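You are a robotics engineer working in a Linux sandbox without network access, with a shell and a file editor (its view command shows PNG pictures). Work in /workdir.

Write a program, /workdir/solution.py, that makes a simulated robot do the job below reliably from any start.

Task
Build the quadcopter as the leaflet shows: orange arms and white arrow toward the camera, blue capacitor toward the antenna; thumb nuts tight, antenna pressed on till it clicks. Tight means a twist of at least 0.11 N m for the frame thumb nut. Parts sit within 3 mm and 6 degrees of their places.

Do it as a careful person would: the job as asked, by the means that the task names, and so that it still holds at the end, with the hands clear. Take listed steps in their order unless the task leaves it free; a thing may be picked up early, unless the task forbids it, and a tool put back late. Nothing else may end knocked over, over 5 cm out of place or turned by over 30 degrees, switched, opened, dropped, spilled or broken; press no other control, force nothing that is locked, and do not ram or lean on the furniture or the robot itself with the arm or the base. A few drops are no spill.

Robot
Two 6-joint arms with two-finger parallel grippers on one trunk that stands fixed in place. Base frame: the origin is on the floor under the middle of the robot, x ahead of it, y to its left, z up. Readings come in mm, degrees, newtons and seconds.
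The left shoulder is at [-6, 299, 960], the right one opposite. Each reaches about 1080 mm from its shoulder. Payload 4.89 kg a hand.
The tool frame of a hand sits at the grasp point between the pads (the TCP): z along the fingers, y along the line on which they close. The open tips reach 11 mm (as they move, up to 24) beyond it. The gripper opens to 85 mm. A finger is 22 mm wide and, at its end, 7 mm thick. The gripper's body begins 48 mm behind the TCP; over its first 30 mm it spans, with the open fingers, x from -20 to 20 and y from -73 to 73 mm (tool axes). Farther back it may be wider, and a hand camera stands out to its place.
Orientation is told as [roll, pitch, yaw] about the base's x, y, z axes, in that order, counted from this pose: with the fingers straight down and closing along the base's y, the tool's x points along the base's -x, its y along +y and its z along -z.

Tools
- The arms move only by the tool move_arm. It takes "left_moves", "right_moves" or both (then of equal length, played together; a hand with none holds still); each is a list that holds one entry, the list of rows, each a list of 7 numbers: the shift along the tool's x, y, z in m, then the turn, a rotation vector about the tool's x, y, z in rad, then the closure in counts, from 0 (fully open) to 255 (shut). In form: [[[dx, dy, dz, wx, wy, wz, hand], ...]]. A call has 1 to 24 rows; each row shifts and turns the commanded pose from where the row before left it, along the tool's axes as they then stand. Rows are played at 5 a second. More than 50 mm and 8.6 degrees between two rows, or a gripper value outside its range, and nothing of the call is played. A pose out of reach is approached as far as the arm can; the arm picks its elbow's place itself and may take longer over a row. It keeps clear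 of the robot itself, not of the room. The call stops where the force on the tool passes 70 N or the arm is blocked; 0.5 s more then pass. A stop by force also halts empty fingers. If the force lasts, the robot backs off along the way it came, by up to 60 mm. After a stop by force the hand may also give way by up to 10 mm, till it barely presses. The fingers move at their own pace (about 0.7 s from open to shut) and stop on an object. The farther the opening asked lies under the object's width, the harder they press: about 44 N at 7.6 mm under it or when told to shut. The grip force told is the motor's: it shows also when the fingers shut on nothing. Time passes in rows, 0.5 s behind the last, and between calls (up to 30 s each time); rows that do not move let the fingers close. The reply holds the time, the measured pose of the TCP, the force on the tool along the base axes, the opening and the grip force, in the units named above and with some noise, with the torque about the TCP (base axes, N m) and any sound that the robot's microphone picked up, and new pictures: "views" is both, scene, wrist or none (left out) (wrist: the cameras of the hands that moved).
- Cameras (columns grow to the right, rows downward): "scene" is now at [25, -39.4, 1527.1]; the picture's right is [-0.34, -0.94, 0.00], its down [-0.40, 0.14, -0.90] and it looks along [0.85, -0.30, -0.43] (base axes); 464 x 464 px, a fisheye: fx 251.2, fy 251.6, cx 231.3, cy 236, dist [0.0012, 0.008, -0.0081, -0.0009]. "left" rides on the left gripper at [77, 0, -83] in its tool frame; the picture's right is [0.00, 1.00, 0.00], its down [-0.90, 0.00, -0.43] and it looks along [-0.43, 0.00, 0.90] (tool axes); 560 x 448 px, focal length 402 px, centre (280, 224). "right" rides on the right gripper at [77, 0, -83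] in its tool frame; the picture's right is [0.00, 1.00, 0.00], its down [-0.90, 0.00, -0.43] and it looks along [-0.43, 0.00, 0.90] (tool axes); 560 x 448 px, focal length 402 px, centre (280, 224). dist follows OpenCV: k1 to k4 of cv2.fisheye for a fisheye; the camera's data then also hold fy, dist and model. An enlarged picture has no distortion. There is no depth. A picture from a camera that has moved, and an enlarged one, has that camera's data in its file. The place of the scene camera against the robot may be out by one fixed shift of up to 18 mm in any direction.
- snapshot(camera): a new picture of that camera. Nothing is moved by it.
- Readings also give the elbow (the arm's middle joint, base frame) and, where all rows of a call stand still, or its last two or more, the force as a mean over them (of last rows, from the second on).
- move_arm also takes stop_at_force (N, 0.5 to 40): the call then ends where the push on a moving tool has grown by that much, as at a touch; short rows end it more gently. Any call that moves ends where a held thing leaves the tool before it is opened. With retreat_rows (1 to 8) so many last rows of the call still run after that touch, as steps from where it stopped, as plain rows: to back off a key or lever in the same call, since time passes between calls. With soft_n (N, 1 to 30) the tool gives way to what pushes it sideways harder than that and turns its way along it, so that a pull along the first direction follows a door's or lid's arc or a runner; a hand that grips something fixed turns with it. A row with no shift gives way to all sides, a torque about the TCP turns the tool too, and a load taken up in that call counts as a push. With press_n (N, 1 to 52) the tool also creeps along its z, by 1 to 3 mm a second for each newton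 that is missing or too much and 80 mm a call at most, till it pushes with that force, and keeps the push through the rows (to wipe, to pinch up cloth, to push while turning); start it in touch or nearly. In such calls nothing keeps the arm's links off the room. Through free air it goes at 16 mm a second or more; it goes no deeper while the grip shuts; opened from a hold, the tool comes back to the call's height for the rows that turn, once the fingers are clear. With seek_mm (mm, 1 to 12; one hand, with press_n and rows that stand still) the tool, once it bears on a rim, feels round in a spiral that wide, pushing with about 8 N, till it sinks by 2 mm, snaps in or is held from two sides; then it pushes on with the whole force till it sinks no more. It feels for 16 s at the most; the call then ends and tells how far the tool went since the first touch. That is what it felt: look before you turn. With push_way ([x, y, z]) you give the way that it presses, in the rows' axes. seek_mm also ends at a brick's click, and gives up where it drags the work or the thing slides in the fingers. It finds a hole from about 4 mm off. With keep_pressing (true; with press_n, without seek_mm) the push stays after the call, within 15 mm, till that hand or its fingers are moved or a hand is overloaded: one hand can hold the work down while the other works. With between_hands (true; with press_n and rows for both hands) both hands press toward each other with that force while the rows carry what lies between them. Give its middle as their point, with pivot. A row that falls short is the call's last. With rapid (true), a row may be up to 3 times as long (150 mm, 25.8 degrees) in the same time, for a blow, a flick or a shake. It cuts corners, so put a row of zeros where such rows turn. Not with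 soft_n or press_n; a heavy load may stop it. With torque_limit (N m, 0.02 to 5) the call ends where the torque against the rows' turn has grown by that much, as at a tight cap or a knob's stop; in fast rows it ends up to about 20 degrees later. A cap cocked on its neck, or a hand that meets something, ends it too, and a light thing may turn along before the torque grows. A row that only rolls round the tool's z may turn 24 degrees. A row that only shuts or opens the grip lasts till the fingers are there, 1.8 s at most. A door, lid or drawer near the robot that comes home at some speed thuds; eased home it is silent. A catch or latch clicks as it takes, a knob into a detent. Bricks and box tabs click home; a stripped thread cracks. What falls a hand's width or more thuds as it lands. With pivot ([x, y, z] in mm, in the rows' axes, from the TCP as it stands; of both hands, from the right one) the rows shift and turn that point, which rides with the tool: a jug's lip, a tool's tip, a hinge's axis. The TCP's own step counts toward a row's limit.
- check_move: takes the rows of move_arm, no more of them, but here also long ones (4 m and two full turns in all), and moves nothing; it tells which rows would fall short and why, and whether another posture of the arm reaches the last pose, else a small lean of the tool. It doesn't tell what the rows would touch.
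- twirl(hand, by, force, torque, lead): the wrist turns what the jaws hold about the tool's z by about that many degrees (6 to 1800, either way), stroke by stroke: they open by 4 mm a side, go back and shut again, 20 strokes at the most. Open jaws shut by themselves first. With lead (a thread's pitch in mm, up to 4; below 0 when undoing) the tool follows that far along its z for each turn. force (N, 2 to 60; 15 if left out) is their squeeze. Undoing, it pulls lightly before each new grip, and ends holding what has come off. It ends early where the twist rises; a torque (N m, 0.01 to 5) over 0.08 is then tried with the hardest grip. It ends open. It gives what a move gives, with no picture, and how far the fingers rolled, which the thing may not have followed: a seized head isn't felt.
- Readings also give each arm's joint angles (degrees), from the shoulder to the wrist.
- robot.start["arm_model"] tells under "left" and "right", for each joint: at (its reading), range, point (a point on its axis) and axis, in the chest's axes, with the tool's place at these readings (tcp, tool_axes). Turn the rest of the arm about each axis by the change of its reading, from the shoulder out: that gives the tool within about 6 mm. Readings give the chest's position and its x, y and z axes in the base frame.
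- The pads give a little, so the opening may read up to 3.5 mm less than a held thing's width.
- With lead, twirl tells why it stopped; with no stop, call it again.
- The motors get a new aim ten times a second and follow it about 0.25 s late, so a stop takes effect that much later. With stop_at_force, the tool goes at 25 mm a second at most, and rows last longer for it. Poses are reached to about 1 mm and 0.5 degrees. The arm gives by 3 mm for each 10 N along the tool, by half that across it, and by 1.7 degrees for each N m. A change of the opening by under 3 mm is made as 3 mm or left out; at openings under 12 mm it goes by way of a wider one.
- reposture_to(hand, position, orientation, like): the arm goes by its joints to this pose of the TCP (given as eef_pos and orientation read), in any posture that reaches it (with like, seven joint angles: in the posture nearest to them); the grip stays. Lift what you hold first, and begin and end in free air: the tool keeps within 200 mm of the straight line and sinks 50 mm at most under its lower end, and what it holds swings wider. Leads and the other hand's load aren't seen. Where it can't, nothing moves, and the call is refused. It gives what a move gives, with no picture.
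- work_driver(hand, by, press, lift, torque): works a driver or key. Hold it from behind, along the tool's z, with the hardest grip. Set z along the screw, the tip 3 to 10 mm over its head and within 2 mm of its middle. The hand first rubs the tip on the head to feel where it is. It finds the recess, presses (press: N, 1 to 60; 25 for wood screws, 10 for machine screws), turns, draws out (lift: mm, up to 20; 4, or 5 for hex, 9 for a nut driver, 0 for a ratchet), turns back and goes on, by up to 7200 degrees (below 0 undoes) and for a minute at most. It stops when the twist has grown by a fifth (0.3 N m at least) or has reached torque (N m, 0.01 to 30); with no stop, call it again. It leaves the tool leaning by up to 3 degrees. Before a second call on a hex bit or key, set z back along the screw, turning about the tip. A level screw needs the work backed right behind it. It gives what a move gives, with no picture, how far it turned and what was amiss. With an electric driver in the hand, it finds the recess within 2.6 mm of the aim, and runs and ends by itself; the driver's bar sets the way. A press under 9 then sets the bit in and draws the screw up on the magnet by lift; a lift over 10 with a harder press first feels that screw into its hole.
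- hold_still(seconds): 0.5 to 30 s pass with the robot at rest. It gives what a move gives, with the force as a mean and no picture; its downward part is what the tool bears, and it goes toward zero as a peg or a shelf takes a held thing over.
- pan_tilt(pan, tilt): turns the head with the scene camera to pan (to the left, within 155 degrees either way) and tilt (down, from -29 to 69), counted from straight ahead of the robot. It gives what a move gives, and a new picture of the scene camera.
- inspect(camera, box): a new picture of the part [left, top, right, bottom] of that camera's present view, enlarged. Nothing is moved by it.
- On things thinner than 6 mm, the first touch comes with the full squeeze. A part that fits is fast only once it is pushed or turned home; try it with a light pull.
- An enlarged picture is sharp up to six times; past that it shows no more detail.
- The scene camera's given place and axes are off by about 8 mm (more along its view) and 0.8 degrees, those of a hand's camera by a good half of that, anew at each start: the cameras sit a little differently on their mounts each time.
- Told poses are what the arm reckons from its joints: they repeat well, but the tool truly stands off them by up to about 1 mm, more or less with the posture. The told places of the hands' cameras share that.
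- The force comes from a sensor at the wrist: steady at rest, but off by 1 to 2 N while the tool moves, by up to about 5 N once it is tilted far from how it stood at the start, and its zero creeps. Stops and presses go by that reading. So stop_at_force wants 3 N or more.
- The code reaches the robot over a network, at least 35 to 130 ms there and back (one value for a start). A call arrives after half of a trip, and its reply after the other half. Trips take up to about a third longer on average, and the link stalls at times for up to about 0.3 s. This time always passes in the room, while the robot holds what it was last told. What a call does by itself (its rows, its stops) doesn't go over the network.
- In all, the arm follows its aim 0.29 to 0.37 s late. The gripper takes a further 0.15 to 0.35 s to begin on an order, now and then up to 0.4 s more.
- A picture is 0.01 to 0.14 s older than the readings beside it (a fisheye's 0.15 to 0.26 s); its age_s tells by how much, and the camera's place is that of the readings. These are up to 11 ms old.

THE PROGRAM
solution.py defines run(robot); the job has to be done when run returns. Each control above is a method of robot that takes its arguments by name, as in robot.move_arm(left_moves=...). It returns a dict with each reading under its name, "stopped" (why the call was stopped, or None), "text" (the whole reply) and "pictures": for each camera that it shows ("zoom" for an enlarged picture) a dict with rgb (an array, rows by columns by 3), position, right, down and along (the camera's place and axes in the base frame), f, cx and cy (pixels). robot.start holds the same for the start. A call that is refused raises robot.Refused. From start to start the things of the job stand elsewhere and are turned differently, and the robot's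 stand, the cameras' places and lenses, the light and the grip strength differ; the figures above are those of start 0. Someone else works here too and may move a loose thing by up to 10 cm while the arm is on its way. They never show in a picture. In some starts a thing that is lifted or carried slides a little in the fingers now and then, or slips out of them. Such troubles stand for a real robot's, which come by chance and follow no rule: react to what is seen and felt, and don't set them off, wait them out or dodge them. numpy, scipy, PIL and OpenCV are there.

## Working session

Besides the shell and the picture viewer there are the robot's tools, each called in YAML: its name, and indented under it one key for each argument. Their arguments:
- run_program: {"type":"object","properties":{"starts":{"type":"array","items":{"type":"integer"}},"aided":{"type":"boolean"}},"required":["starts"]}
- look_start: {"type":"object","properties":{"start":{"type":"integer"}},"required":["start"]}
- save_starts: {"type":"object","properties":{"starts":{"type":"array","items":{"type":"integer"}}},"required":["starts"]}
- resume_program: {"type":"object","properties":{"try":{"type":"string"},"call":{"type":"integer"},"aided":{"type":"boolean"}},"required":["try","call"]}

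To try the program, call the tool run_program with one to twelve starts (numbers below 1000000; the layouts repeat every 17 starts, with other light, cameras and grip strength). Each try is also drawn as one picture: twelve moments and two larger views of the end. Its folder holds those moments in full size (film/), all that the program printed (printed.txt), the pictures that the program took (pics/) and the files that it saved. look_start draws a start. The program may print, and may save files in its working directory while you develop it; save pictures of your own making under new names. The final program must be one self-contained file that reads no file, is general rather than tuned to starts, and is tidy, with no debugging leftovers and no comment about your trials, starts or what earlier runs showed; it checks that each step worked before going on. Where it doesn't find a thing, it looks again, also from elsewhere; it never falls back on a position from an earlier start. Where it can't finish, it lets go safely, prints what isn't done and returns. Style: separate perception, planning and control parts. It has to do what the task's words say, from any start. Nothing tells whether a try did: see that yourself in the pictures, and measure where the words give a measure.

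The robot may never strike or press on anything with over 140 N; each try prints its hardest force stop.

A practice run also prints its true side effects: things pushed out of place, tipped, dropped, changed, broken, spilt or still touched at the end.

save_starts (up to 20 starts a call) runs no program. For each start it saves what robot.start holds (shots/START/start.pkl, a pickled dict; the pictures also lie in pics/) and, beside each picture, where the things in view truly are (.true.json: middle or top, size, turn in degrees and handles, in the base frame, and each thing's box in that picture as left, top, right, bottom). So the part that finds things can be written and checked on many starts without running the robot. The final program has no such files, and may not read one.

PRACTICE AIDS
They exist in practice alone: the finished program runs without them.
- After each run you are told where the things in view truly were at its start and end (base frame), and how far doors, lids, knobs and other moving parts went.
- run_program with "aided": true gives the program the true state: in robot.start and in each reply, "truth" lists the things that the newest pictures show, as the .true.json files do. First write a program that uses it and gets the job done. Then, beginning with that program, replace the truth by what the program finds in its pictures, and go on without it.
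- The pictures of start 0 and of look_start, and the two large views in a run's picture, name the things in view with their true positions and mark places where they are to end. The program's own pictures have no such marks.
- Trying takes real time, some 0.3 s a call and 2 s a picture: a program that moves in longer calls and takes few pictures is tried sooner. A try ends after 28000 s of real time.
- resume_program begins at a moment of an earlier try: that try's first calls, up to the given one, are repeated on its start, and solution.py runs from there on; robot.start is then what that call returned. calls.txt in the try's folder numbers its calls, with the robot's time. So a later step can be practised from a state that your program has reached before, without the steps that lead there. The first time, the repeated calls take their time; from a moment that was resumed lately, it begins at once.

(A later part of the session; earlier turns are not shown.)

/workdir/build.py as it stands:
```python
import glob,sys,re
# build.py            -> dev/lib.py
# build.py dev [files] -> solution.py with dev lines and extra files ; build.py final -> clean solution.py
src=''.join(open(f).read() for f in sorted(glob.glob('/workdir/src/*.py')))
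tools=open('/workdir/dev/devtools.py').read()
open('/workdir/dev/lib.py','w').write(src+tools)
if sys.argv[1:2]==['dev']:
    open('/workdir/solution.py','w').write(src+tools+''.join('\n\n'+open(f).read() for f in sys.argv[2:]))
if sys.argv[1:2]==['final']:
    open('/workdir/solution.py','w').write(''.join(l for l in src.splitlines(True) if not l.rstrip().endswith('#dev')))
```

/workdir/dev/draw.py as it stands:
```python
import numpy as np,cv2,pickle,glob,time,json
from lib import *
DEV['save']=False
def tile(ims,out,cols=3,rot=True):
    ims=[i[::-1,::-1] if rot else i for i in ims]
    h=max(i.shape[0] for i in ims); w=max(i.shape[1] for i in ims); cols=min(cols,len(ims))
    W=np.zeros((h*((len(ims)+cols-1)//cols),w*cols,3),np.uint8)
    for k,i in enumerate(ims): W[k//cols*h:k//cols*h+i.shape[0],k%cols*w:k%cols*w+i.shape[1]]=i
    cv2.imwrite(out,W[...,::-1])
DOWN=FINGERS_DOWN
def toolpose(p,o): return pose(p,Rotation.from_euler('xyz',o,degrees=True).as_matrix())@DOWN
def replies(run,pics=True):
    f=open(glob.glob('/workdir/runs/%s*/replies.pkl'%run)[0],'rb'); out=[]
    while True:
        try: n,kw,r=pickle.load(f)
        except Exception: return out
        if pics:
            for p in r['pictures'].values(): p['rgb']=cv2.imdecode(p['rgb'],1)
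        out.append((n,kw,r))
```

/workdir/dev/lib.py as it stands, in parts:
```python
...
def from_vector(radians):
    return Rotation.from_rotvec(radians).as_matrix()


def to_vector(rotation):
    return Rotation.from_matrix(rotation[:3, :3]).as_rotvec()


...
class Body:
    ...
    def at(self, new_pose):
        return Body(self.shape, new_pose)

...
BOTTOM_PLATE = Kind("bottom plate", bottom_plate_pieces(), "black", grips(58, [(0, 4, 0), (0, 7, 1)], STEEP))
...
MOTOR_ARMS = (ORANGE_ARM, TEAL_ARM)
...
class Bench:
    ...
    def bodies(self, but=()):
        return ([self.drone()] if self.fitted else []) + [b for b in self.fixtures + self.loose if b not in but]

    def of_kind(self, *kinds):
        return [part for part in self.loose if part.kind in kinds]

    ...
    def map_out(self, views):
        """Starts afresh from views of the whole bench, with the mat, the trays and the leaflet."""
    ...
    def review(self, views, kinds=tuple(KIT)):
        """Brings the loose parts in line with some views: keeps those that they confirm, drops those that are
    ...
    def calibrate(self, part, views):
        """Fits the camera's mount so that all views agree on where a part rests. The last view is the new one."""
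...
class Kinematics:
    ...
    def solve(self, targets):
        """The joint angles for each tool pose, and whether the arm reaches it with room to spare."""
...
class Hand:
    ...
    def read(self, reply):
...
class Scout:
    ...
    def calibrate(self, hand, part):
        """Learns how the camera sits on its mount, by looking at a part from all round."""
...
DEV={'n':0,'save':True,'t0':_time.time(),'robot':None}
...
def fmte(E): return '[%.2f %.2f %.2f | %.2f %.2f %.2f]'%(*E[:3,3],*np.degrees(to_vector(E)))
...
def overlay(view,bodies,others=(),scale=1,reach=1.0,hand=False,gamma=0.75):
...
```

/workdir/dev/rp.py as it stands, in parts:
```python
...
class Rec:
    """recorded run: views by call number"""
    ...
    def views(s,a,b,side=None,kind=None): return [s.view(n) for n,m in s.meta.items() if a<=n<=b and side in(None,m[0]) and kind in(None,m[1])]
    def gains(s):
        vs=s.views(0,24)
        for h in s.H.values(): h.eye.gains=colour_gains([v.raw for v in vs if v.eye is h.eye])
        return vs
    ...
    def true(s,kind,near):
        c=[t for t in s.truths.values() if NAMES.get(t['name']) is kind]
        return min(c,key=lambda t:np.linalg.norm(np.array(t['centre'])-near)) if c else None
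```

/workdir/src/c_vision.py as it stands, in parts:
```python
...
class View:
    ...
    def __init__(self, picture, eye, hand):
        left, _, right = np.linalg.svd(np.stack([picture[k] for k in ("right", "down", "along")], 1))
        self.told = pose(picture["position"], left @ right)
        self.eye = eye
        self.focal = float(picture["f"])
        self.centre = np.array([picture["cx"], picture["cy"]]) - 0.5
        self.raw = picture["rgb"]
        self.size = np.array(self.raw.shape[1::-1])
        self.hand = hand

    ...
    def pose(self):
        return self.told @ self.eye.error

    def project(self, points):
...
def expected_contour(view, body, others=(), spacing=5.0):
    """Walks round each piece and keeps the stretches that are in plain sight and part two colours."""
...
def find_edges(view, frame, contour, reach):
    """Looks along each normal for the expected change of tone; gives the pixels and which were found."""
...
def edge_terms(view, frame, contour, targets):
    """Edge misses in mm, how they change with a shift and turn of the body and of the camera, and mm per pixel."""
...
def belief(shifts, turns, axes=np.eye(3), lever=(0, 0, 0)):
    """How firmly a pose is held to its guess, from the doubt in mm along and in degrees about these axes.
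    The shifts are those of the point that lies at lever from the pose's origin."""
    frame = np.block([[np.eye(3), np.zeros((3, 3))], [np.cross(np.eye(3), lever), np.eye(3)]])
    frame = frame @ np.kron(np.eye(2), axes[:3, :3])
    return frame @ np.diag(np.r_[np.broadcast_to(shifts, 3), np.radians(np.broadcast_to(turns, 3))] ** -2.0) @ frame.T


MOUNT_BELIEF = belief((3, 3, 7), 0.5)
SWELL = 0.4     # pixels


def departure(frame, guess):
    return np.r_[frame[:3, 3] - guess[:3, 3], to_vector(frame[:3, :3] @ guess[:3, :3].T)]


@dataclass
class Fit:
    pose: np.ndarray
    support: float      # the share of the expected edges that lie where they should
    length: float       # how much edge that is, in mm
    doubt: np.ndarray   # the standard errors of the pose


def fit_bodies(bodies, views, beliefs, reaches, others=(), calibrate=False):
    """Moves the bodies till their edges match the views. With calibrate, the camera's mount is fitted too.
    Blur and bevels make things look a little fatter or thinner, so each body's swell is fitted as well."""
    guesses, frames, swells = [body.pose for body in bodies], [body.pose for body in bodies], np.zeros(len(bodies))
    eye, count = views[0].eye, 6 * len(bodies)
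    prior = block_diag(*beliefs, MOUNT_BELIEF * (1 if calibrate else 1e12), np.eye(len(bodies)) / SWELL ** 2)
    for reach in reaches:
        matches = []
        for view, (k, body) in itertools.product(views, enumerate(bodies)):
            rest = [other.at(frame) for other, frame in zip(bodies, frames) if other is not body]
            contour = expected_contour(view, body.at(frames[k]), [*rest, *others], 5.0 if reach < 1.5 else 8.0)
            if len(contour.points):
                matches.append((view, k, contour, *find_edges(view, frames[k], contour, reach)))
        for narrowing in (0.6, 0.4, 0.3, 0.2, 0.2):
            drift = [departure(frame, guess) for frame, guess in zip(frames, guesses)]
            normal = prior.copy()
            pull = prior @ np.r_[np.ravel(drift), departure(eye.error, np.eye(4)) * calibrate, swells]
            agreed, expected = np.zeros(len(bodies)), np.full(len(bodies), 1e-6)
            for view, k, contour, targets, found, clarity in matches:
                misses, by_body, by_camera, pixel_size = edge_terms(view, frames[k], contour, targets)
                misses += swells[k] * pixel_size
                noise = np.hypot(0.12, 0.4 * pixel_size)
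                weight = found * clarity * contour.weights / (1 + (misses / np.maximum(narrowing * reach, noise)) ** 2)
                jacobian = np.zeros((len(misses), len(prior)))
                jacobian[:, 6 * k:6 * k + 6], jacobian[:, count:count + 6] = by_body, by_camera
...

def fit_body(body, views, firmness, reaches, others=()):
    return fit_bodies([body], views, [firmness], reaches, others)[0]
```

```bash
cd /workdir && cat dev/dimfit.py; sed -n 1,60p dev/t17.py; ls runs/017_start0 | head -20; ls runs/01[0-6]_start0/*.pkl; grep -h "RESULT\|NO GRIP" runs/018_start1/log.txt runs/018_start6/log.txt | cut -c1-200
```

```text
# bundle fit of model dimensions. builders use P(name, value)
from draw import *
import pickle,time,lib
VAL={}; USED=[]
def P(n,v):
    VAL.setdefault(n,float(v)); USED.append(n); return VAL[n]
def allverts(pieces):
    out=[]
    for p in pieces:
        out.append(p.vertices)
        for h in p.holes: out+= [at_height(h,p.low[2]),at_height(h,p.high[2])]
    return np.vstack(out)
def interp(view,body,pts):
    # for each contour point: two indices in allverts and share
    A=[];B=[];o=0
    for p in body.pieces:
        px=view.project(place(body.pose,p.vertices)).astype(np.float32)
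        if p.traced:
            h=cv2.convexHull(px,returnPoints=False).ravel()+o; A+=list(h);B+=list(np.roll(h,-1))
            if p.holes: h=np.flatnonzero(p.vertices[:,2]==p.high[2])+o; A+=list(h);B+=list(np.roll(h,-1))
        o+=len(p.vertices)
        for h in p.holes:
            for _ in range(2):
                i=np.arange(len(h))+o; A+=list(i);B+=list(np.roll(i,-1)); o+=len(h)
    V=allverts(body.pieces);A=np.array(A);B=np.array(B);d=V[B]-V[A]
    t=np.clip(((pts[:,None]-V[A])*d).sum(-1)/np.maximum((d*d).sum(-1),1e-12),0,1)
    e=np.linalg.norm(V[A]+t[...,None]*d-pts[:,None],axis=-1); k=e.argmin(1)
    return A[k],B[k],t[np.arange(len(k)),k]
def dimfit(builders,frames,views,groups,E,reaches=(1.5,1,0.7,0.5,0.5),slack=None,gs=(0.3,0.03),dimsig=1.0,fixE=False,verbose=True):
    names=[];own=[]
    for b in builders:
        USED.clear(); b(); own.append(list(dict.fromkeys(USED))); names+= [n for n in own[-1] if n not in names]
    v0=np.array([VAL[n] for n in names]); nb=len(builders); ng=max(groups)+1
    G=[np.eye(4) for _ in range(ng)]; f0=[f.copy() for f in frames]; frames=[f.copy() for f in frames]; E0=E.copy(); foc=0.
    for v in views: v.f0=getattr(v,'f0',v.focal)
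    if slack is None: slack=[looseness()]*nb
    sig=np.r_[np.ravel(slack),looseness(10,15,2,2)*(1e-5 if fixE else 1),np.tile(looseness(gs[0],gs[0],gs[1],gs[1]),ng),np.full(len(names),dimsig),1e-6 if fixE!=0 else FOC]
    N=len(sig); oE=6*nb; oG=oE+6; oD=oG+6*ng
    def setv():
        for v,g in zip(views,groups): v.pose=v.told@E@G[g]; v.focal=v.f0*(1+foc)
    setv()
    for reach in reaches:
        bodies=[Body(b(),f) for b,f in zip(builders,frames)]; dV=[]
        for b,body,o in zip(builders,bodies,own):
            V=allverts(body.pieces); d=[]
            for n in o:
                VAL[n]+=0.01; d.append((allverts(b())-V)/0.01); VAL[n]-=0.01
            dV.append(np.array(d).reshape(len(o),len(V),3))
        M=[]
        for v,g in zip(views,groups):
            for k,body in enumerate(bodies):
                if not v.holds(v.project(body.vertices())).any(): continue
                c=expected_contour(v,body,[b for b in bodies if b is not body],5.)
                if len(c.points)<4: continue
                a,b,t=interp(v,body,c.points); D=dV[k][:,a]*(1-t)[:,None]+dV[k][:,b]*t[:,None]
                M.append([v,g,k,c,D,*find_edges(v,body.pose,c,reach)])
        for nar in (0.6,0.4,0.3,0.2,0.2):
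            dr=lambda f,g:np.r_[f[:3,3]-g[:3,3],to_vector(f[:3,:3]@g[:3,:3].T)]
            x=np.r_[np.ravel([dr(f,g) for f,g in zip(frames,f0)]),dr(E,np.eye(4))*(not fixE),np.ravel([dr(g,np.eye(4)) for g in G]),np.array([VAL[n] for n in names])-v0,foc]
            H=np.diag(1/sig**2); r=x/sig**2; ag=np.zeros(nb); ex=np.zeros(nb)+1e-9; ms=[]
            for v,g,k,c,D,tg,fd,cl in M:
                m,jb,jc,ps=edge_terms(v,frames[k],c,tg); nz=np.hypot(0.08,0.4*ps)
                w=fd*cl*c.weights/(1+(m/np.maximum(nar*reach,nz))**2)/nz**2
                J=np.zeros((len(m),N)); J[:,6*k:6*k+6]=jb; J[:,oE:oE+6]=jc; J[:,oG+6*g:oG+6*g+6]=jc
                for i,n in enumerate(own[k]): J[:,oD+names.index(n)]=((D[i]@frames[k][:3,:3].T)*jb[:,:3]).sum(1)
                J[:,-1]=((v.project(place(frames[k],c.points))-v.centre)*c.normals).sum(1)*ps
                H+=J.T@(J*w[:,None]); r+=J.T@(w*m); ag[k]+=c.weights[fd&(abs(m)<0.25)].sum(); ex[k]+=c.weights.sum(); ms+=list(abs(m[fd]))
            s=-np.linalg.solve(H,r)
            frames=[pose(f[:3,3]+d[:3],from_vector(d[3:])@f[:3,:3]) for f,d in zip(frames,s[:oE].reshape(-1,6))]
            E=E@pose(s[oE:oE+3],from_vector(s[oE+3:oG])); G=[g@pose(d[:3],from_vector(d[3:])) for g,d in zip(G,s[oG:oD].reshape(-1,6))]
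            for n,d in zip(names,s[oD:]): VAL[n]+=d
            foc+=s[-1]; setv()
            for v,g,k,c,D,*_ in M:
                if len(own[k]): c.points=c.points+np.einsum('k,knc->nc',np.array([s[oD+names.index(n)] for n in own[k]]),D)
        if verbose: print(reach,fmte(E),'foc %.4f'%foc,np.round(ag/ex,2),'med %.3f'%np.median(ms))
    sd=np.sqrt(np.diag(np.linalg.inv(H)))
    print(' '.join('%s=%.2f(%.2f)'%(n,VAL[n],e) for n,e in zip(names,sd[oD:])))
    for f in frames: print(fmt(f))
    return [Body(b(),f) for b,f in zip(builders,frames)],E,G
FOC=1e-6
from draw import *
R=replies('016',False)
for n,k,r in R[1:]:
    if 'time' in r: print(n,r['time'],[x for x in k if x!='right_moves'],np.round(np.sum(k['right_moves'][0],0)[:3]*1000,1) if 'right_moves' in k else '',r['right_eef_pos'],r['right_force'],r['right_gripper_width'],[ (a,b) for a,b in r.items() if a.startswith('right') and 'press' in a])
calls.txt
film
film.png
o0015_take0.jpg
o0015_take1.jpg
o0020_held0.jpg
o0022_drone0.jpg
o0025_hover0.jpg
o0069_take0.jpg
o0069_take1.jpg
o0074_held0.jpg
o0084_take0.jpg
o0084_take1.jpg
o0089_held0.jpg
o0091_drone0.jpg
o0094_hover0.jpg
o0141_take0.jpg
o0141_take1.jpg
o0146_held0.jpg
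o0156_take0.jpg
runs/010_start0/replies.pkl
runs/010_start0/state02.pkl
runs/010_start0/state03.pkl
runs/011_start0/replies.pkl
runs/012_start0/replies.pkl
runs/012_start0/state03.pkl
runs/012_start0/state04.pkl
runs/012_start0/state05.pkl
runs/012_start0/state06.pkl
runs/012_start0/state07.pkl
runs/012_start0/state08.pkl
runs/013_start0/nut.pkl
runs/013_start0/replies.pkl
runs/013_start0/shows.pkl
runs/013_start0/state08.pkl
runs/013_start0/state09.pkl
runs/013_start0/state10.pkl
runs/013_start0/state11.pkl
runs/013_start0/state12.pkl
runs/013_start0/state13.pkl
runs/014_start0/replies.pkl
runs/014_start0/shows.pkl
runs/015_start0/replies.pkl
runs/015_start0/shows.pkl
runs/016_start0/replies.pkl
runs/016_start0/shows.pkl
#63 RESULT antenna True 1.55 [-4.58 -1.66 3.88 | 0.07 -0.64 2.88] no truth
#70 RESULT nose camera True 0.52 [-0.49 -1.94 3.48 | -0.53 -1.25 0.04] err [ 0.8 -1.9  3.7] yaw 0 lean 1/0
#70 NO GRIP teal motor arm (985.68 43.08 755.00 y-87.00 l0.00)
#77 RESULT orange motor arm True 5.85 [-3.40 -12.44 14.51 | 0.19 7.65 5.70] err [-2.7  0.6  2.6] yaw 1 lean 2/0
#83 RESULT teal motor arm True 1.92 [-0.19 0.73 8.21 | -0.51 5.98 0.94] err [-0.1  0.   2. ] yaw -0 lean 2/0
#89 RESULT orange motor arm True 0.21 [-3.45 -3.04 14.22 | 2.62 5.55 2.45] err [-0.6  0.   4.2] yaw -0 lean 3/0
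#97 RESULT bottom plate True 0.60 [0.20 -3.52 -0.15 | 0.06 -0.04 -0.47] err [-0.6 -0.2  0.3] yaw 0 lean 0/0
#104 RESULT standoff True 0.00 [-1.00 -0.13 0.09 | -0.01 0.05 -2.04] err [-0.5 -0.7  0.1] yaw 0 lean 0/0
#110 RESULT thumb nut True 0.00 [0.07 -0.01 -0.21 | -0.01 0.00 -4.59] err [-0.4 -0.7 -0.2] yaw 0 lean 0/0
#116 RESULT speed controller True 0.66 [-0.06 -0.17 -0.12 | 0.02 -0.10 0.07] err [-0.3 -1.2 -0.2] yaw 0 lean 0/0
#122 RESULT flight controller True 2.89 [-0.30 -0.02 0.00 | 0.04 0.03 0.04] err [-0.1 -0.5 -0.3] yaw 0 lean 0/0
#122 NO GRIP thumb nut (1034.07 -549.03 740.02 y0.00 l0.00)
#128 RESULT thumb nut True 0.05 [-0.64 1.38 -0.22 | -0.00 0.00 -6.00] err [-0.4 -0.5 -0.3] yaw 0 lean 0/0
#134 RESULT standoff True 1.55 [-1.73 0.37 0.22 | 0.01 0.05 4.70] err [-0.4 -0.6  0.2] yaw 0 lean 0/0
#140 RESULT thumb nut True 0.39 [-0.11 0.29 0.03 | -0.01 0.00 -1.88] err [-0.4 -0.5  0. ] yaw 0 lean 0/0
#146 RESULT standoff True 0.00 [-1.22 -0.51 0.03 | 0.00 0.04 -1.51] err [-0.5 -0.5  0. ] yaw 0 lean 0/0
#146 NO GRIP top plate (915.42 -688.83 752.48 y0.61 l1.37)
#152 RESULT standoff True 0.00 [-0.06 0.12 0.10 | -0.02 0.06 -2.49] err [-0.2 -0.5  0.1] yaw 0 lean 0/0
#158 RESULT clamp plate True 5.06 [-0.43 0.64 0.10 | -1.70 0.16 0.14] err [-0.5 -0.5  0.6] yaw 0 lean 1/1
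#63 RESULT nose camera True 1.62 [-0.26 -1.52 1.30 | -0.06 -0.01 4.54] err [-1.7  0.2  1.4] yaw -0 lean 0/0
#69 RESULT antenna True 0.00 [-2.07 0.01 3.12 | -0.15 -0.23 -1.33] err [-1.8 -0.3  3.1] yaw 0 lean 0/0
#75 RESULT orange motor arm True 0.13 [1.26 -2.33 11.64 | 0.05 6.53 1.13] err [-1.1  0.5  1.1] yaw -0 lean 1/0
#81 RESULT teal motor arm True 0.31 [-2.25 -2.52 12.85 | 1.80 5.39 2.94] err [-0.8  0.9  3.1] yaw 0 lean 2/0
#87 RESULT teal motor arm True 0.12 [0.57 -0.22 -0.47 | -0.01 -0.17 0.33] err [-1.   0.3  1.2] yaw -0 lean 1/0
#94 RESULT orange motor arm True 2.74 [2.57 -2.13 5.85 | 0.11 0.99 1.28] err [-0.3 -0.8  1.4] yaw -0 lean 4/6
#101 RESULT bottom plate True 0.20 [1.26 -2.23 -0.97 | 0.09 0.02 0.35] err [-1.1  0.6 -0.5] yaw -0 lean 0/0
#108 RESULT thumb nut True 0.96 [-0.30 0.10 -0.44 | -0.00 -0.01 -6.92] err [-0.6  1.  -0.5] yaw 0 lean 0/0
#114 RESULT standoff True 0.03 [-0.34 0.97 -0.07 | 0.01 0.04 -1.59] err [-1.1  0.7 -0.1] yaw 0 lean 0/0
#120 RESULT speed controller True 0.85 [0.24 0.56 -1.04 | 0.05 0.04 0.04] err [-0.8  0.3 -1.1] yaw 0 lean 0/0
#126 RESULT flight controller True 2.43 [0.45 0.27 -1.00 | -0.09 0.05 -0.59] err [-1.1  1.2 -1. ] yaw -0 lean 0/0
#132 RESULT standoff True 0.00 [-0.68 0.12 -0.33 | 0.01 0.02 -3.20] err [-0.8  1.1 -0.3] yaw 0 lean 0/0
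#138 RESULT standoff True 5.53 [0.35 0.34 -0.76 | -1.59 0.00 -0.00] err [-0.5  1.7  0.1] yaw 0 lean 90/90
#144 RESULT thumb nut True 2.36 [-0.11 -0.40 -0.20 | -0.00 0.01 -3.00] err [-1.2  1.1 -0.5] yaw 0 lean 0/0
#150 RESULT standoff True 0.00 [-0.69 -0.05 -0.97 | 0.28 0.67 0.71] err [-0.8  1.  -1. ] yaw 0 lean 1/0
#156 RESULT thumb nut True 3.35 [0.42 0.10 -2.35 | -0.57 0.50 2.08] err [-0.6  0.6 -2.4] yaw 0 lean 1/0
#162 RESULT thumb nut True 0.00 [-1.26 -0.43 -0.42 | -0.00 -0.00 5.49] err [-0.9  1.1 -0.4] yaw 0 lean 0/0
#168 RESULT top plate True 2.51 [-0.65 1.14 1.31 | 0.57 0.60 -0.15] err [-0.1  1.  -1.2] yaw -0 lean 0/0
#174 RESULT clamp plate True 0.00 [1.79 -1.99 -5.40 | -0.04 -0.33 0.11] err [-0.6 -0.1 -2.5] yaw -0 lean 0/0
```

View /tmp/018_start1_left.png

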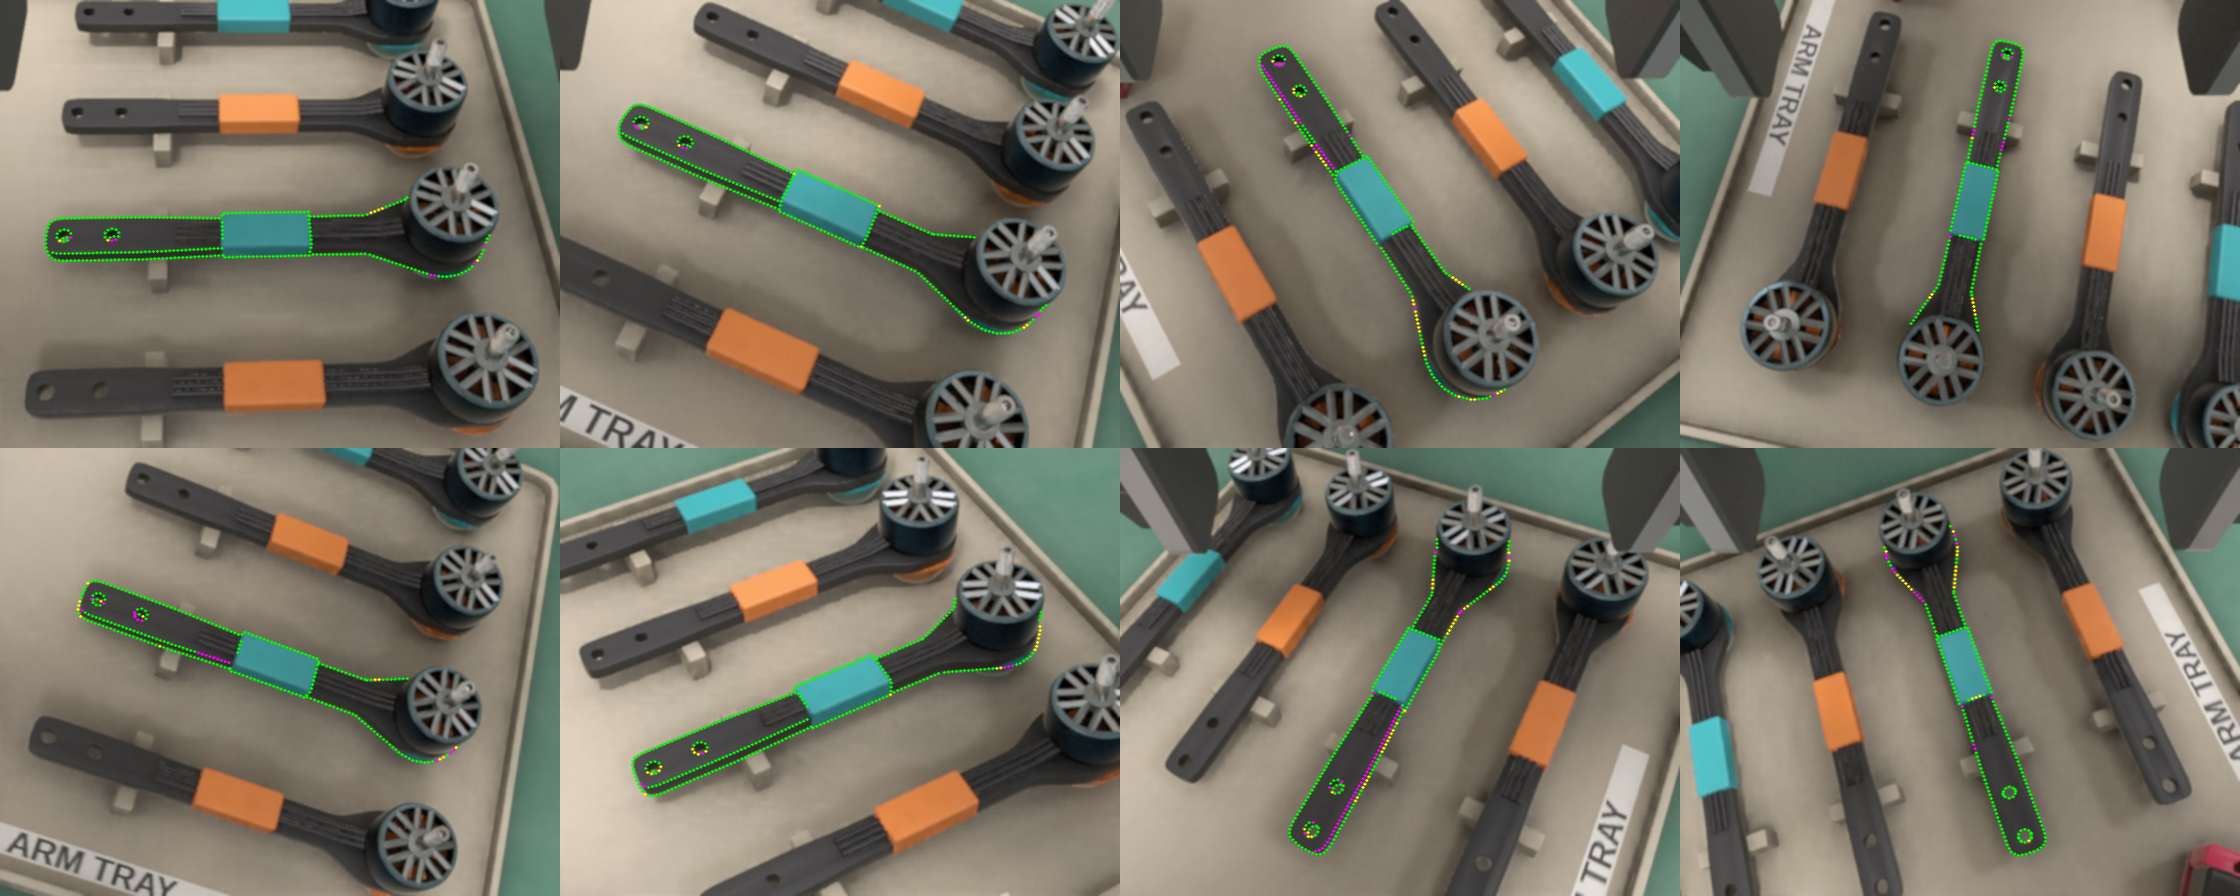

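```bash
cd /workdir && python3 - <<'E'
import re
p='src/c_vision.py'; s=open(p).read()
s=s.replace('''        self.eye = eye
        self.focal''','''        self.eye = eye
        self.error = np.eye(4)      # of the arm in this posture
        self.focal''')
s=s.replace("return self.told @ self.eye.error\n","return self.told @ self.eye.error @ self.error\n")
a=s.index('MOUNT_BELIEF = '); b=s.index('def fit_body(')
s=s[:a]+'''MOUNT_BELIEF = belief((3, 3, 7), 0.5)
POSTURE_BELIEF = belief(0.3, 0.07)
SWELL = 0.4     # pixels


def departure(frame, guess):
    return np.r_[frame[:3, 3] - guess[:3, 3], to_vector(frame[:3, :3] @ guess[:3, :3].T)]


@dataclass
class Fit:
    pose: np.ndarray
    support: float      # the share of the expected edges that lie where they should
    length: float       # how much edge that is, in mm


def fit_bodies(bodies, views, beliefs, reaches, others=(), calibrate=False):
    """Moves the bodies till their edges match the views. Blur and bevels make things look a little fatter or
    thinner, so each body's swell is fitted as well. With calibrate, so are the errors of the camera's mount and
    of the arm in each view."""
    guesses, frames, swells = [body.pose for body in bodies], [body.pose for body in bodies], np.zeros(len(bodies))
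    cameras = [views[0].eye, *views] if calibrate else []
    beliefs = [*beliefs, MOUNT_BELIEF, *[POSTURE_BELIEF] * len(views)][:len(bodies) + len(cameras)]
    prior = block_diag(*beliefs, np.eye(len(bodies)) / SWELL ** 2)
    for reach in reaches:
        matches = []
        for (v, view), (k, body) in itertools.product(enumerate(views), enumerate(bodies)):
            rest = [other.at(frame) for other, frame in zip(bodies, frames) if other is not body]
            contour = expected_contour(view, body.at(frames[k]), [*rest, *others], 5.0 if reach < 1.5 else 8.0)
            if len(contour.points):
                matches.append((v, k, contour, *find_edges(view, frames[k], contour, reach)))
        for narrowing in (0.6, 0.4, 0.3, 0.2, 0.2):
            drift = [*map(departure, frames, guesses), *(departure(camera.error, np.eye(4)) for camera in cameras)]
            normal, pull = prior.copy(), prior @ np.r_[np.ravel(drift), swells]
            agreed, expected = np.zeros(len(bodies)), np.full(len(bodies), 1e-6)
            for v, k, contour, targets, found, clarity in matches:
                misses, by_body, by_camera, pixel_size = edge_terms(views[v], frames[k], contour, targets)
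                misses += swells[k] * pixel_size
                noise = np.hypot(0.12, 0.4 * pixel_size)
                weight = found * clarity * contour.weights / (1 + (misses / np.maximum(narrowing * reach, noise)) ** 2)
                by_pose = np.zeros((len(misses), len(beliefs), 6))
                by_pose[:, k] = by_body
                if calibrate:
                    by_pose[:, len(bodies)] = by_pose[:, len(bodies) + 1 + v] = by_camera
                jacobian = np.c_[by_pose.reshape(len(misses), -1), np.outer(pixel_size, np.eye(len(bodies))[k])]
                normal += jacobian.T @ (jacobian * (weight / noise ** 2)[:, None])
                pull += jacobian.T @ (weight / noise ** 2 * misses)
                agreed[k] += contour.weights[found & (np.abs(misses) < 2.5 * noise)].sum()
                expected[k] += contour.weights.sum()
            step = -np.linalg.solve(normal, pull)
            steps, swells = step[:-len(bodies)].reshape(-1, 6), swells + step[-len(bodies):]
            frames = [pose(f[:3, 3] + s[:3], from_vector(s[3:]) @ f[:3, :3]) for f, s in zip(frames, steps)]
            for camera, s in zip(cameras, steps[len(bodies):]):
                camera.error = camera.error @ pose(s[:3], from_vector(s[3:]))
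    DEV['swell'] = swells  #dev
    return [Fit(f, a / e, 3 * a) for f, a, e in zip(frames, agreed, expected)]


'''+s[b:]
open(p,'w').write(s)
E
grep -n "doubt" src/*.py; python3 build.py
cat > dev/t24.py <<'E'
from rp import *
for run in sys.argv[1:]:
    r=Rec(run,57); vs=r.gains(); b=r.b; DEV['quiet']=True; b.map_out(vs); b.review(vs,(*MOTOR_ARMS,BOTTOM_PLATE)); DEV['quiet']=False
    arms=b.of_kind(*MOTOR_ARMS); middle=np.mean([p.centre for p in arms],axis=0)-(40,0,0)
    for side,part in (('right',b.of_kind(BOTTOM_PLATE)[0]),('left',min(arms,key=lambda p:np.linalg.norm(p.centre-middle)))):
        V=r.views(25,57,side,'inspect')
        for k in range(len(V)): b.calibrate(part,V[:k+1])
        for v in V: print('   ',fmte(v.error))
        if V: tile([overlay(v,[part],b.bodies(but=[part])) for v in V],'/tmp/%s_%s.png'%(run,side),4); print(DEV['swell'],r.true(part.kind,part.centre),part.centre)
E
(python3 dev/t24.py 018_start1 018_start7 > /tmp/a1.txt & python3 dev/t24.py 018_start6 018_start9 > /tmp/a2.txt; wait); cut -c1-200 /tmp/a1.txt /tmp/a2.txt
```

```text
src/c_vision.py:218:    """How firmly a pose is held to its guess, from the doubt in mm along and in degrees about these axes.
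src/d_bench.py:139:                log("   doubtful", part.kind.name, fmt(part.pose), best.in_sight, best.agreement, best.bare)  #dev
#0    calibrate 1 0.00 (923.01 -282.97 739.99 y168.46 l0.01) 0.93 [-0.13 0.59 -7.99 | -0.25 0.24 0.11]
#0    calibrate 2 1.46 (920.18 -281.25 740.00 y168.50 l0.02) 0.92 [1.38 -1.97 -9.27 | -0.24 0.27 0.06]
#0    calibrate 3 0.00 (920.27 -281.14 740.00 y168.49 l0.04) 0.92 [1.52 -1.75 -9.21 | -0.22 0.24 0.07]
#0    calibrate 4 0.00 (920.03 -281.06 740.00 y168.58 l0.03) 0.89 [1.43 -2.07 -9.29 | -0.26 0.32 0.01]
#0    calibrate 5 0.66 (920.00 -281.03 740.00 y168.68 l0.01) 0.90 [1.30 -2.01 -9.29 | -0.26 0.36 -0.09]
#0    calibrate 6 0.00 (920.00 -281.06 740.00 y168.94 l0.02) 0.90 [1.04 -2.01 -9.30 | -0.27 0.42 -0.33]
#0    calibrate 7 0.00 (919.99 -281.09 740.00 y168.96 l0.02) 0.92 [1.01 -1.96 -9.29 | -0.25 0.43 -0.34]
#0    calibrate 8 0.00 (919.96 -281.08 740.00 y168.92 l0.04) 0.92 [1.14 -2.04 -9.31 | -0.26 0.41 -0.32]
    [-0.05 -0.09 -0.03 | 0.01 0.00 -0.00]
    [-0.08 -0.12 0.07 | 0.00 0.01 -0.03]
    [0.10 0.06 0.05 | -0.01 -0.01 -0.01]
    [-0.02 0.01 -0.10 | 0.01 0.03 -0.00]
    [-0.03 0.13 -0.00 | -0.03 0.01 -0.00]
    [0.07 0.06 -0.12 | -0.01 -0.03 0.03]
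    [-0.07 -0.05 0.02 | 0.01 0.01 0.01]
    [0.10 -0.04 0.10 | 0.02 -0.01 -0.00]
[0.13826292] {'name': 'bottom plate', 'centre': [928.0, -282.0, 767.0], 'size': [171.0, 58.0, 55.0], 'yaw': 169.0, 'tilt': 0, 'foot_top_z': [740.0, 795.0]} [ 927.25741528 -282.48931393  767.50134885]
#0    calibrate 1 0.00 (887.26 36.38 753.97 y-87.18 l1.00) 0.97 [0.00 0.53 -3.40 | 0.34 -0.24 -0.15]
#0    calibrate 2 1.63 (888.23 40.68 753.85 y-87.12 l0.62) 0.96 [1.78 1.85 -2.64 | 0.50 0.37 -0.02]
#0    calibrate 3 0.00 (888.00 41.14 754.09 y-86.93 l0.49) 0.91 [2.41 1.70 -3.07 | 0.42 0.33 -0.10]
#0    calibrate 4 0.64 (888.23 40.85 754.10 y-86.96 l0.48) 0.91 [2.36 1.61 -3.03 | 0.39 0.25 -0.08]
#0    calibrate 5 1.83 (887.97 40.81 754.42 y-86.74 l0.32) 0.91 [1.35 0.96 -3.30 | 0.20 0.52 -0.19]
#0    calibrate 6 0.81 (887.85 40.72 754.39 y-86.61 l0.34) 0.92 [1.43 1.14 -3.43 | 0.26 0.50 -0.33]
#0    calibrate 7 0.71 (887.97 40.71 754.25 y-86.59 l0.42) 0.90 [1.06 0.83 -3.02 | 0.19 0.57 -0.38]
#0    calibrate 8 0.66 (887.92 40.79 754.28 y-86.54 l0.40) 0.89 [1.19 0.59 -2.86 | 0.13 0.56 -0.39]
    [-0.04 0.09 0.08 | -0.01 -0.02 0.02]
    [-0.04 0.03 0.05 | 0.00 0.01 -0.02]
    [-0.02 -0.02 -0.16 | 0.00 -0.00 0.00]
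    [-0.04 0.01 0.05 | -0.01 -0.02 -0.00]
    [0.08 0.13 -0.29 | -0.04 0.03 -0.00]
    [0.05 -0.07 -0.32 | 0.03 0.00 -0.01]
    [-0.10 -0.09 0.16 | 0.01 0.01 -0.06]
    [0.13 -0.06 0.44 | 0.01 0.00 0.07]
[-0.29707519] {'name': 'teal motor arm', 'centre': [891.0, -8.0, 769.0], 'size': [140.0, 28.0, 49.0], 'yaw': -87.0, 'tilt': 0, 'foot_top_z': [744.0, 793.0]} [890.94631717  -9.52493617 768.13415251]
#0    calibrate 1 0.00 (787.50 -188.78 739.98 y-151.63 l0.03) 0.89 [-0.06 1.60 -13.48 | 0.55 0.13 0.06]
#0    calibrate 2 2.01 (787.43 -192.03 739.99 y-151.72 l0.03) 0.87 [-3.02 1.53 -13.45 | 0.51 0.05 0.16]
#0    calibrate 3 0.93 (786.98 -193.14 739.99 y-151.72 l0.06) 0.88 [-3.78 0.92 -13.57 | 0.51 -0.01 0.10]
#0    calibrate 4 0.62 (787.06 -192.98 740.00 y-151.77 l0.12) 0.86 [-3.68 1.51 -13.46 | 0.63 -0.02 0.14]
#0    calibrate 5 0.00 (787.02 -192.94 740.01 y-151.68 l0.11) 0.85 [-3.72 1.61 -13.50 | 0.63 0.01 0.07]
#0    calibrate 6 0.83 (787.12 -192.89 739.99 y-151.37 l0.07) 0.88 [-4.10 1.56 -13.49 | 0.58 0.10 -0.23]
#0    calibrate 7 0.67 (787.08 -193.00 739.99 y-151.40 l0.07) 0.89 [-4.00 1.45 -13.56 | 0.58 0.07 -0.20]
#0    calibrate 8 0.62 (787.08 -193.07 739.99 y-151.41 l0.08) 0.90 [-4.00 1.43 -13.59 | 0.58 0.05 -0.20]
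    [-0.08 -0.03 -0.04 | 0.01 0.04 0.00]
    [0.09 -0.08 -0.09 | 0.01 0.03 0.05]
    [-0.14 -0.03 0.12 | -0.00 -0.01 -0.06]
    [0.12 -0.02 0.12 | 0.05 0.01 -0.05]
    [-0.03 0.12 -0.06 | -0.02 -0.01 0.05]
    [0.02 0.17 -0.07 | -0.07 -0.02 -0.01]
    [0.02 -0.06 0.04 | 0.02 0.01 -0.00]
    [-0.04 -0.06 -0.04 | 0.02 -0.03 0.01]
[0.15868907] {'name': 'bottom plate', 'centre': [794.0, -189.0, 767.0], 'size': [171.0, 58.0, 55.0], 'yaw': -152.0, 'tilt': 0, 'foot_top_z': [740.0, 795.0]} [ 793.64195544 -189.47413328  767.47723859]
#0    calibrate 1 0.00 (800.86 -173.85 740.01 y106.48 l0.02) 0.80 [0.19 -0.35 2.81 | -0.27 -0.31 -0.16]
#0    calibrate 2 0.90 (802.49 -174.94 740.00 y106.48 l0.01) 0.78 [-0.91 0.85 3.55 | -0.35 -0.27 -0.17]
#0    calibrate 3 0.68 (802.40 -175.10 740.00 y106.48 l0.03) 0.81 [-0.97 0.69 3.60 | -0.37 -0.29 -0.18]
#0    calibrate 4 1.33 (802.89 -175.28 740.00 y106.48 l0.05) 0.80 [-1.19 0.96 3.79 | -0.39 -0.33 -0.17]
#0    calibrate 5 0.65 (802.87 -175.30 740.00 y106.64 l0.06) 0.80 [-1.40 1.09 3.72 | -0.35 -0.27 -0.31]
#0    calibrate 6 1.07 (802.84 -175.27 739.99 y106.62 l0.03) 0.81 [-1.42 1.06 3.66 | -0.38 -0.25 -0.28]
#0    calibrate 7 0.00 (802.85 -175.26 739.99 y106.61 l0.01) 0.83 [-1.53 0.99 3.66 | -0.40 -0.23 -0.26]
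#0    calibrate 8 0.91 (802.82 -175.34 739.98 y106.60 l0.01) 0.84 [-1.60 0.90 3.63 | -0.40 -0.22 -0.23]
    [0.02 0.04 0.08 | 0.01 -0.02 -0.03]
    [0.01 -0.02 0.08 | 0.00 0.02 -0.04]
    [-0.12 -0.12 -0.14 | 0.02 -0.00 -0.04]
    [0.12 0.02 0.30 | -0.01 -0.03 0.03]
    [-0.08 -0.03 -0.14 | 0.04 0.00 0.01]
    [0.11 0.22 -0.19 | -0.06 0.03 0.01]
    [-0.04 0.06 0.03 | -0.03 0.00 0.01]
    [-0.05 -0.17 -0.01 | 0.02 -0.01 0.04]
[0.21409503] {'name': 'bottom plate', 'centre': [806.0, -183.0, 767.0], 'size': [171.0, 58.0, 55.0], 'yaw': 107.0, 'tilt': 0, 'foot_top_z': [740.0, 795.0]} [ 804.95226327 -182.48566356  767.48318687]
#0    calibrate 1 0.00 (796.88 142.69 754.41 y-90.71 l0.76) 0.85 [0.14 0.57 -5.43 | -0.15 -0.27 -0.13]
#0    calibrate 2 2.94 (793.35 147.56 755.16 y-90.49 l0.09) 0.82 [2.53 -0.87 -7.06 | 0.25 0.29 -0.00]
#0    calibrate 3 0.69 (792.82 148.05 755.36 y-90.42 l0.20) 0.79 [3.37 -1.34 -7.52 | 0.20 0.22 -0.03]
#0    calibrate 4 0.66 (792.68 147.84 755.34 y-90.39 l0.18) 0.80 [3.63 -1.59 -7.84 | 0.17 0.12 -0.08]
#0    calibrate 5 0.92 (792.67 147.78 754.94 y-90.40 l0.04) 0.81 [4.01 -0.94 -7.70 | 0.37 0.01 -0.13]
#0    calibrate 6 0.82 (792.36 147.73 754.89 y-90.12 l0.09) 0.84 [4.17 -0.43 -8.00 | 0.51 -0.02 -0.41]
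#0    calibrate 7 0.68 (792.36 147.77 754.73 y-90.06 l0.17) 0.84 [4.06 -0.60 -7.53 | 0.47 0.01 -0.50]
#0    calibrate 8 0.90 (792.33 147.76 754.61 y-89.96 l0.23) 0.85 [4.03 -0.73 -7.21 | 0.44 0.02 -0.61]
    [-0.00 0.06 0.08 | -0.02 -0.00 0.01]
    [0.01 0.05 -0.05 | -0.01 0.01 -0.02]
    [0.02 -0.10 -0.06 | 0.01 -0.00 0.02]
    [-0.05 0.02 0.07 | -0.00 -0.01 0.03]
    [-0.07 0.04 -0.32 | -0.01 -0.01 -0.01]
    [0.05 0.00 -0.29 | 0.01 -0.00 -0.02]
    [0.09 -0.01 0.19 | 0.00 0.03 -0.05]
    [-0.01 -0.06 0.36 | 0.02 -0.01 0.03]
[-0.32850067] {'name': 'teal motor arm', 'centre': [793.0, 97.0, 769.0], 'size': [140.0, 28.0, 49.0], 'yaw': -90.0, 'tilt': 0, 'foot_top_z': [744.0, 793.0]} [792.34117734  97.31214505 768.30085948]
#0    calibrate 1 0.00 (817.95 -259.24 740.00 y-29.12 l0.01) 0.90 [0.00 -0.24 0.28 | -0.33 0.03 0.01]
#0    calibrate 2 0.00 (818.63 -259.27 740.00 y-29.15 l0.01) 0.87 [0.01 0.31 0.70 | -0.31 0.02 0.03]
#0    calibrate 3 0.61 (818.36 -259.35 740.00 y-29.10 l0.04) 0.82 [0.05 -0.01 0.81 | -0.32 -0.02 -0.00]
#0    calibrate 4 0.66 (818.08 -259.21 740.00 y-29.08 l0.03) 0.83 [0.21 -0.34 0.78 | -0.35 0.00 -0.01]
#0    calibrate 5 0.65 (818.12 -259.24 739.99 y-28.93 l0.04) 0.84 [-0.08 -0.31 0.70 | -0.33 0.07 -0.15]
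#0    calibrate 6 0.66 (817.94 -259.17 739.96 y-28.98 l0.06) 0.85 [0.17 -0.29 0.74 | -0.33 0.05 -0.09]
#0    calibrate 7 0.69 (817.91 -259.28 739.95 y-28.97 l0.09) 0.87 [-0.03 -0.34 0.74 | -0.32 0.09 -0.08]
#0    calibrate 8 0.00 (817.93 -259.25 739.94 y-28.94 l0.10) 0.86 [-0.18 -0.36 0.78 | -0.33 0.12 -0.09]
    [-0.14 0.03 -0.22 | -0.01 -0.01 -0.03]
    [0.04 -0.05 0.22 | 0.02 -0.01 -0.04]
    [0.07 0.08 0.06 | -0.01 -0.03 -0.01]
    [0.05 -0.12 0.09 | 0.00 0.02 0.00]
    [-0.07 -0.08 -0.16 | 0.01 0.00 -0.03]
    [0.11 0.26 0.17 | -0.03 0.00 0.04]
    [0.02 -0.11 -0.21 | 0.02 0.02 0.04]
    [-0.07 -0.02 0.05 | -0.01 0.02 0.01]
[0.19177693] {'name': 'bottom plate', 'centre': [811.0, -256.0, 767.0], 'size': [171.0, 58.0, 55.0], 'yaw': -29.0, 'tilt': 0, 'foot_top_z': [740.0, 795.0]} [ 811.46217824 -255.64993749  767.45184993]
```

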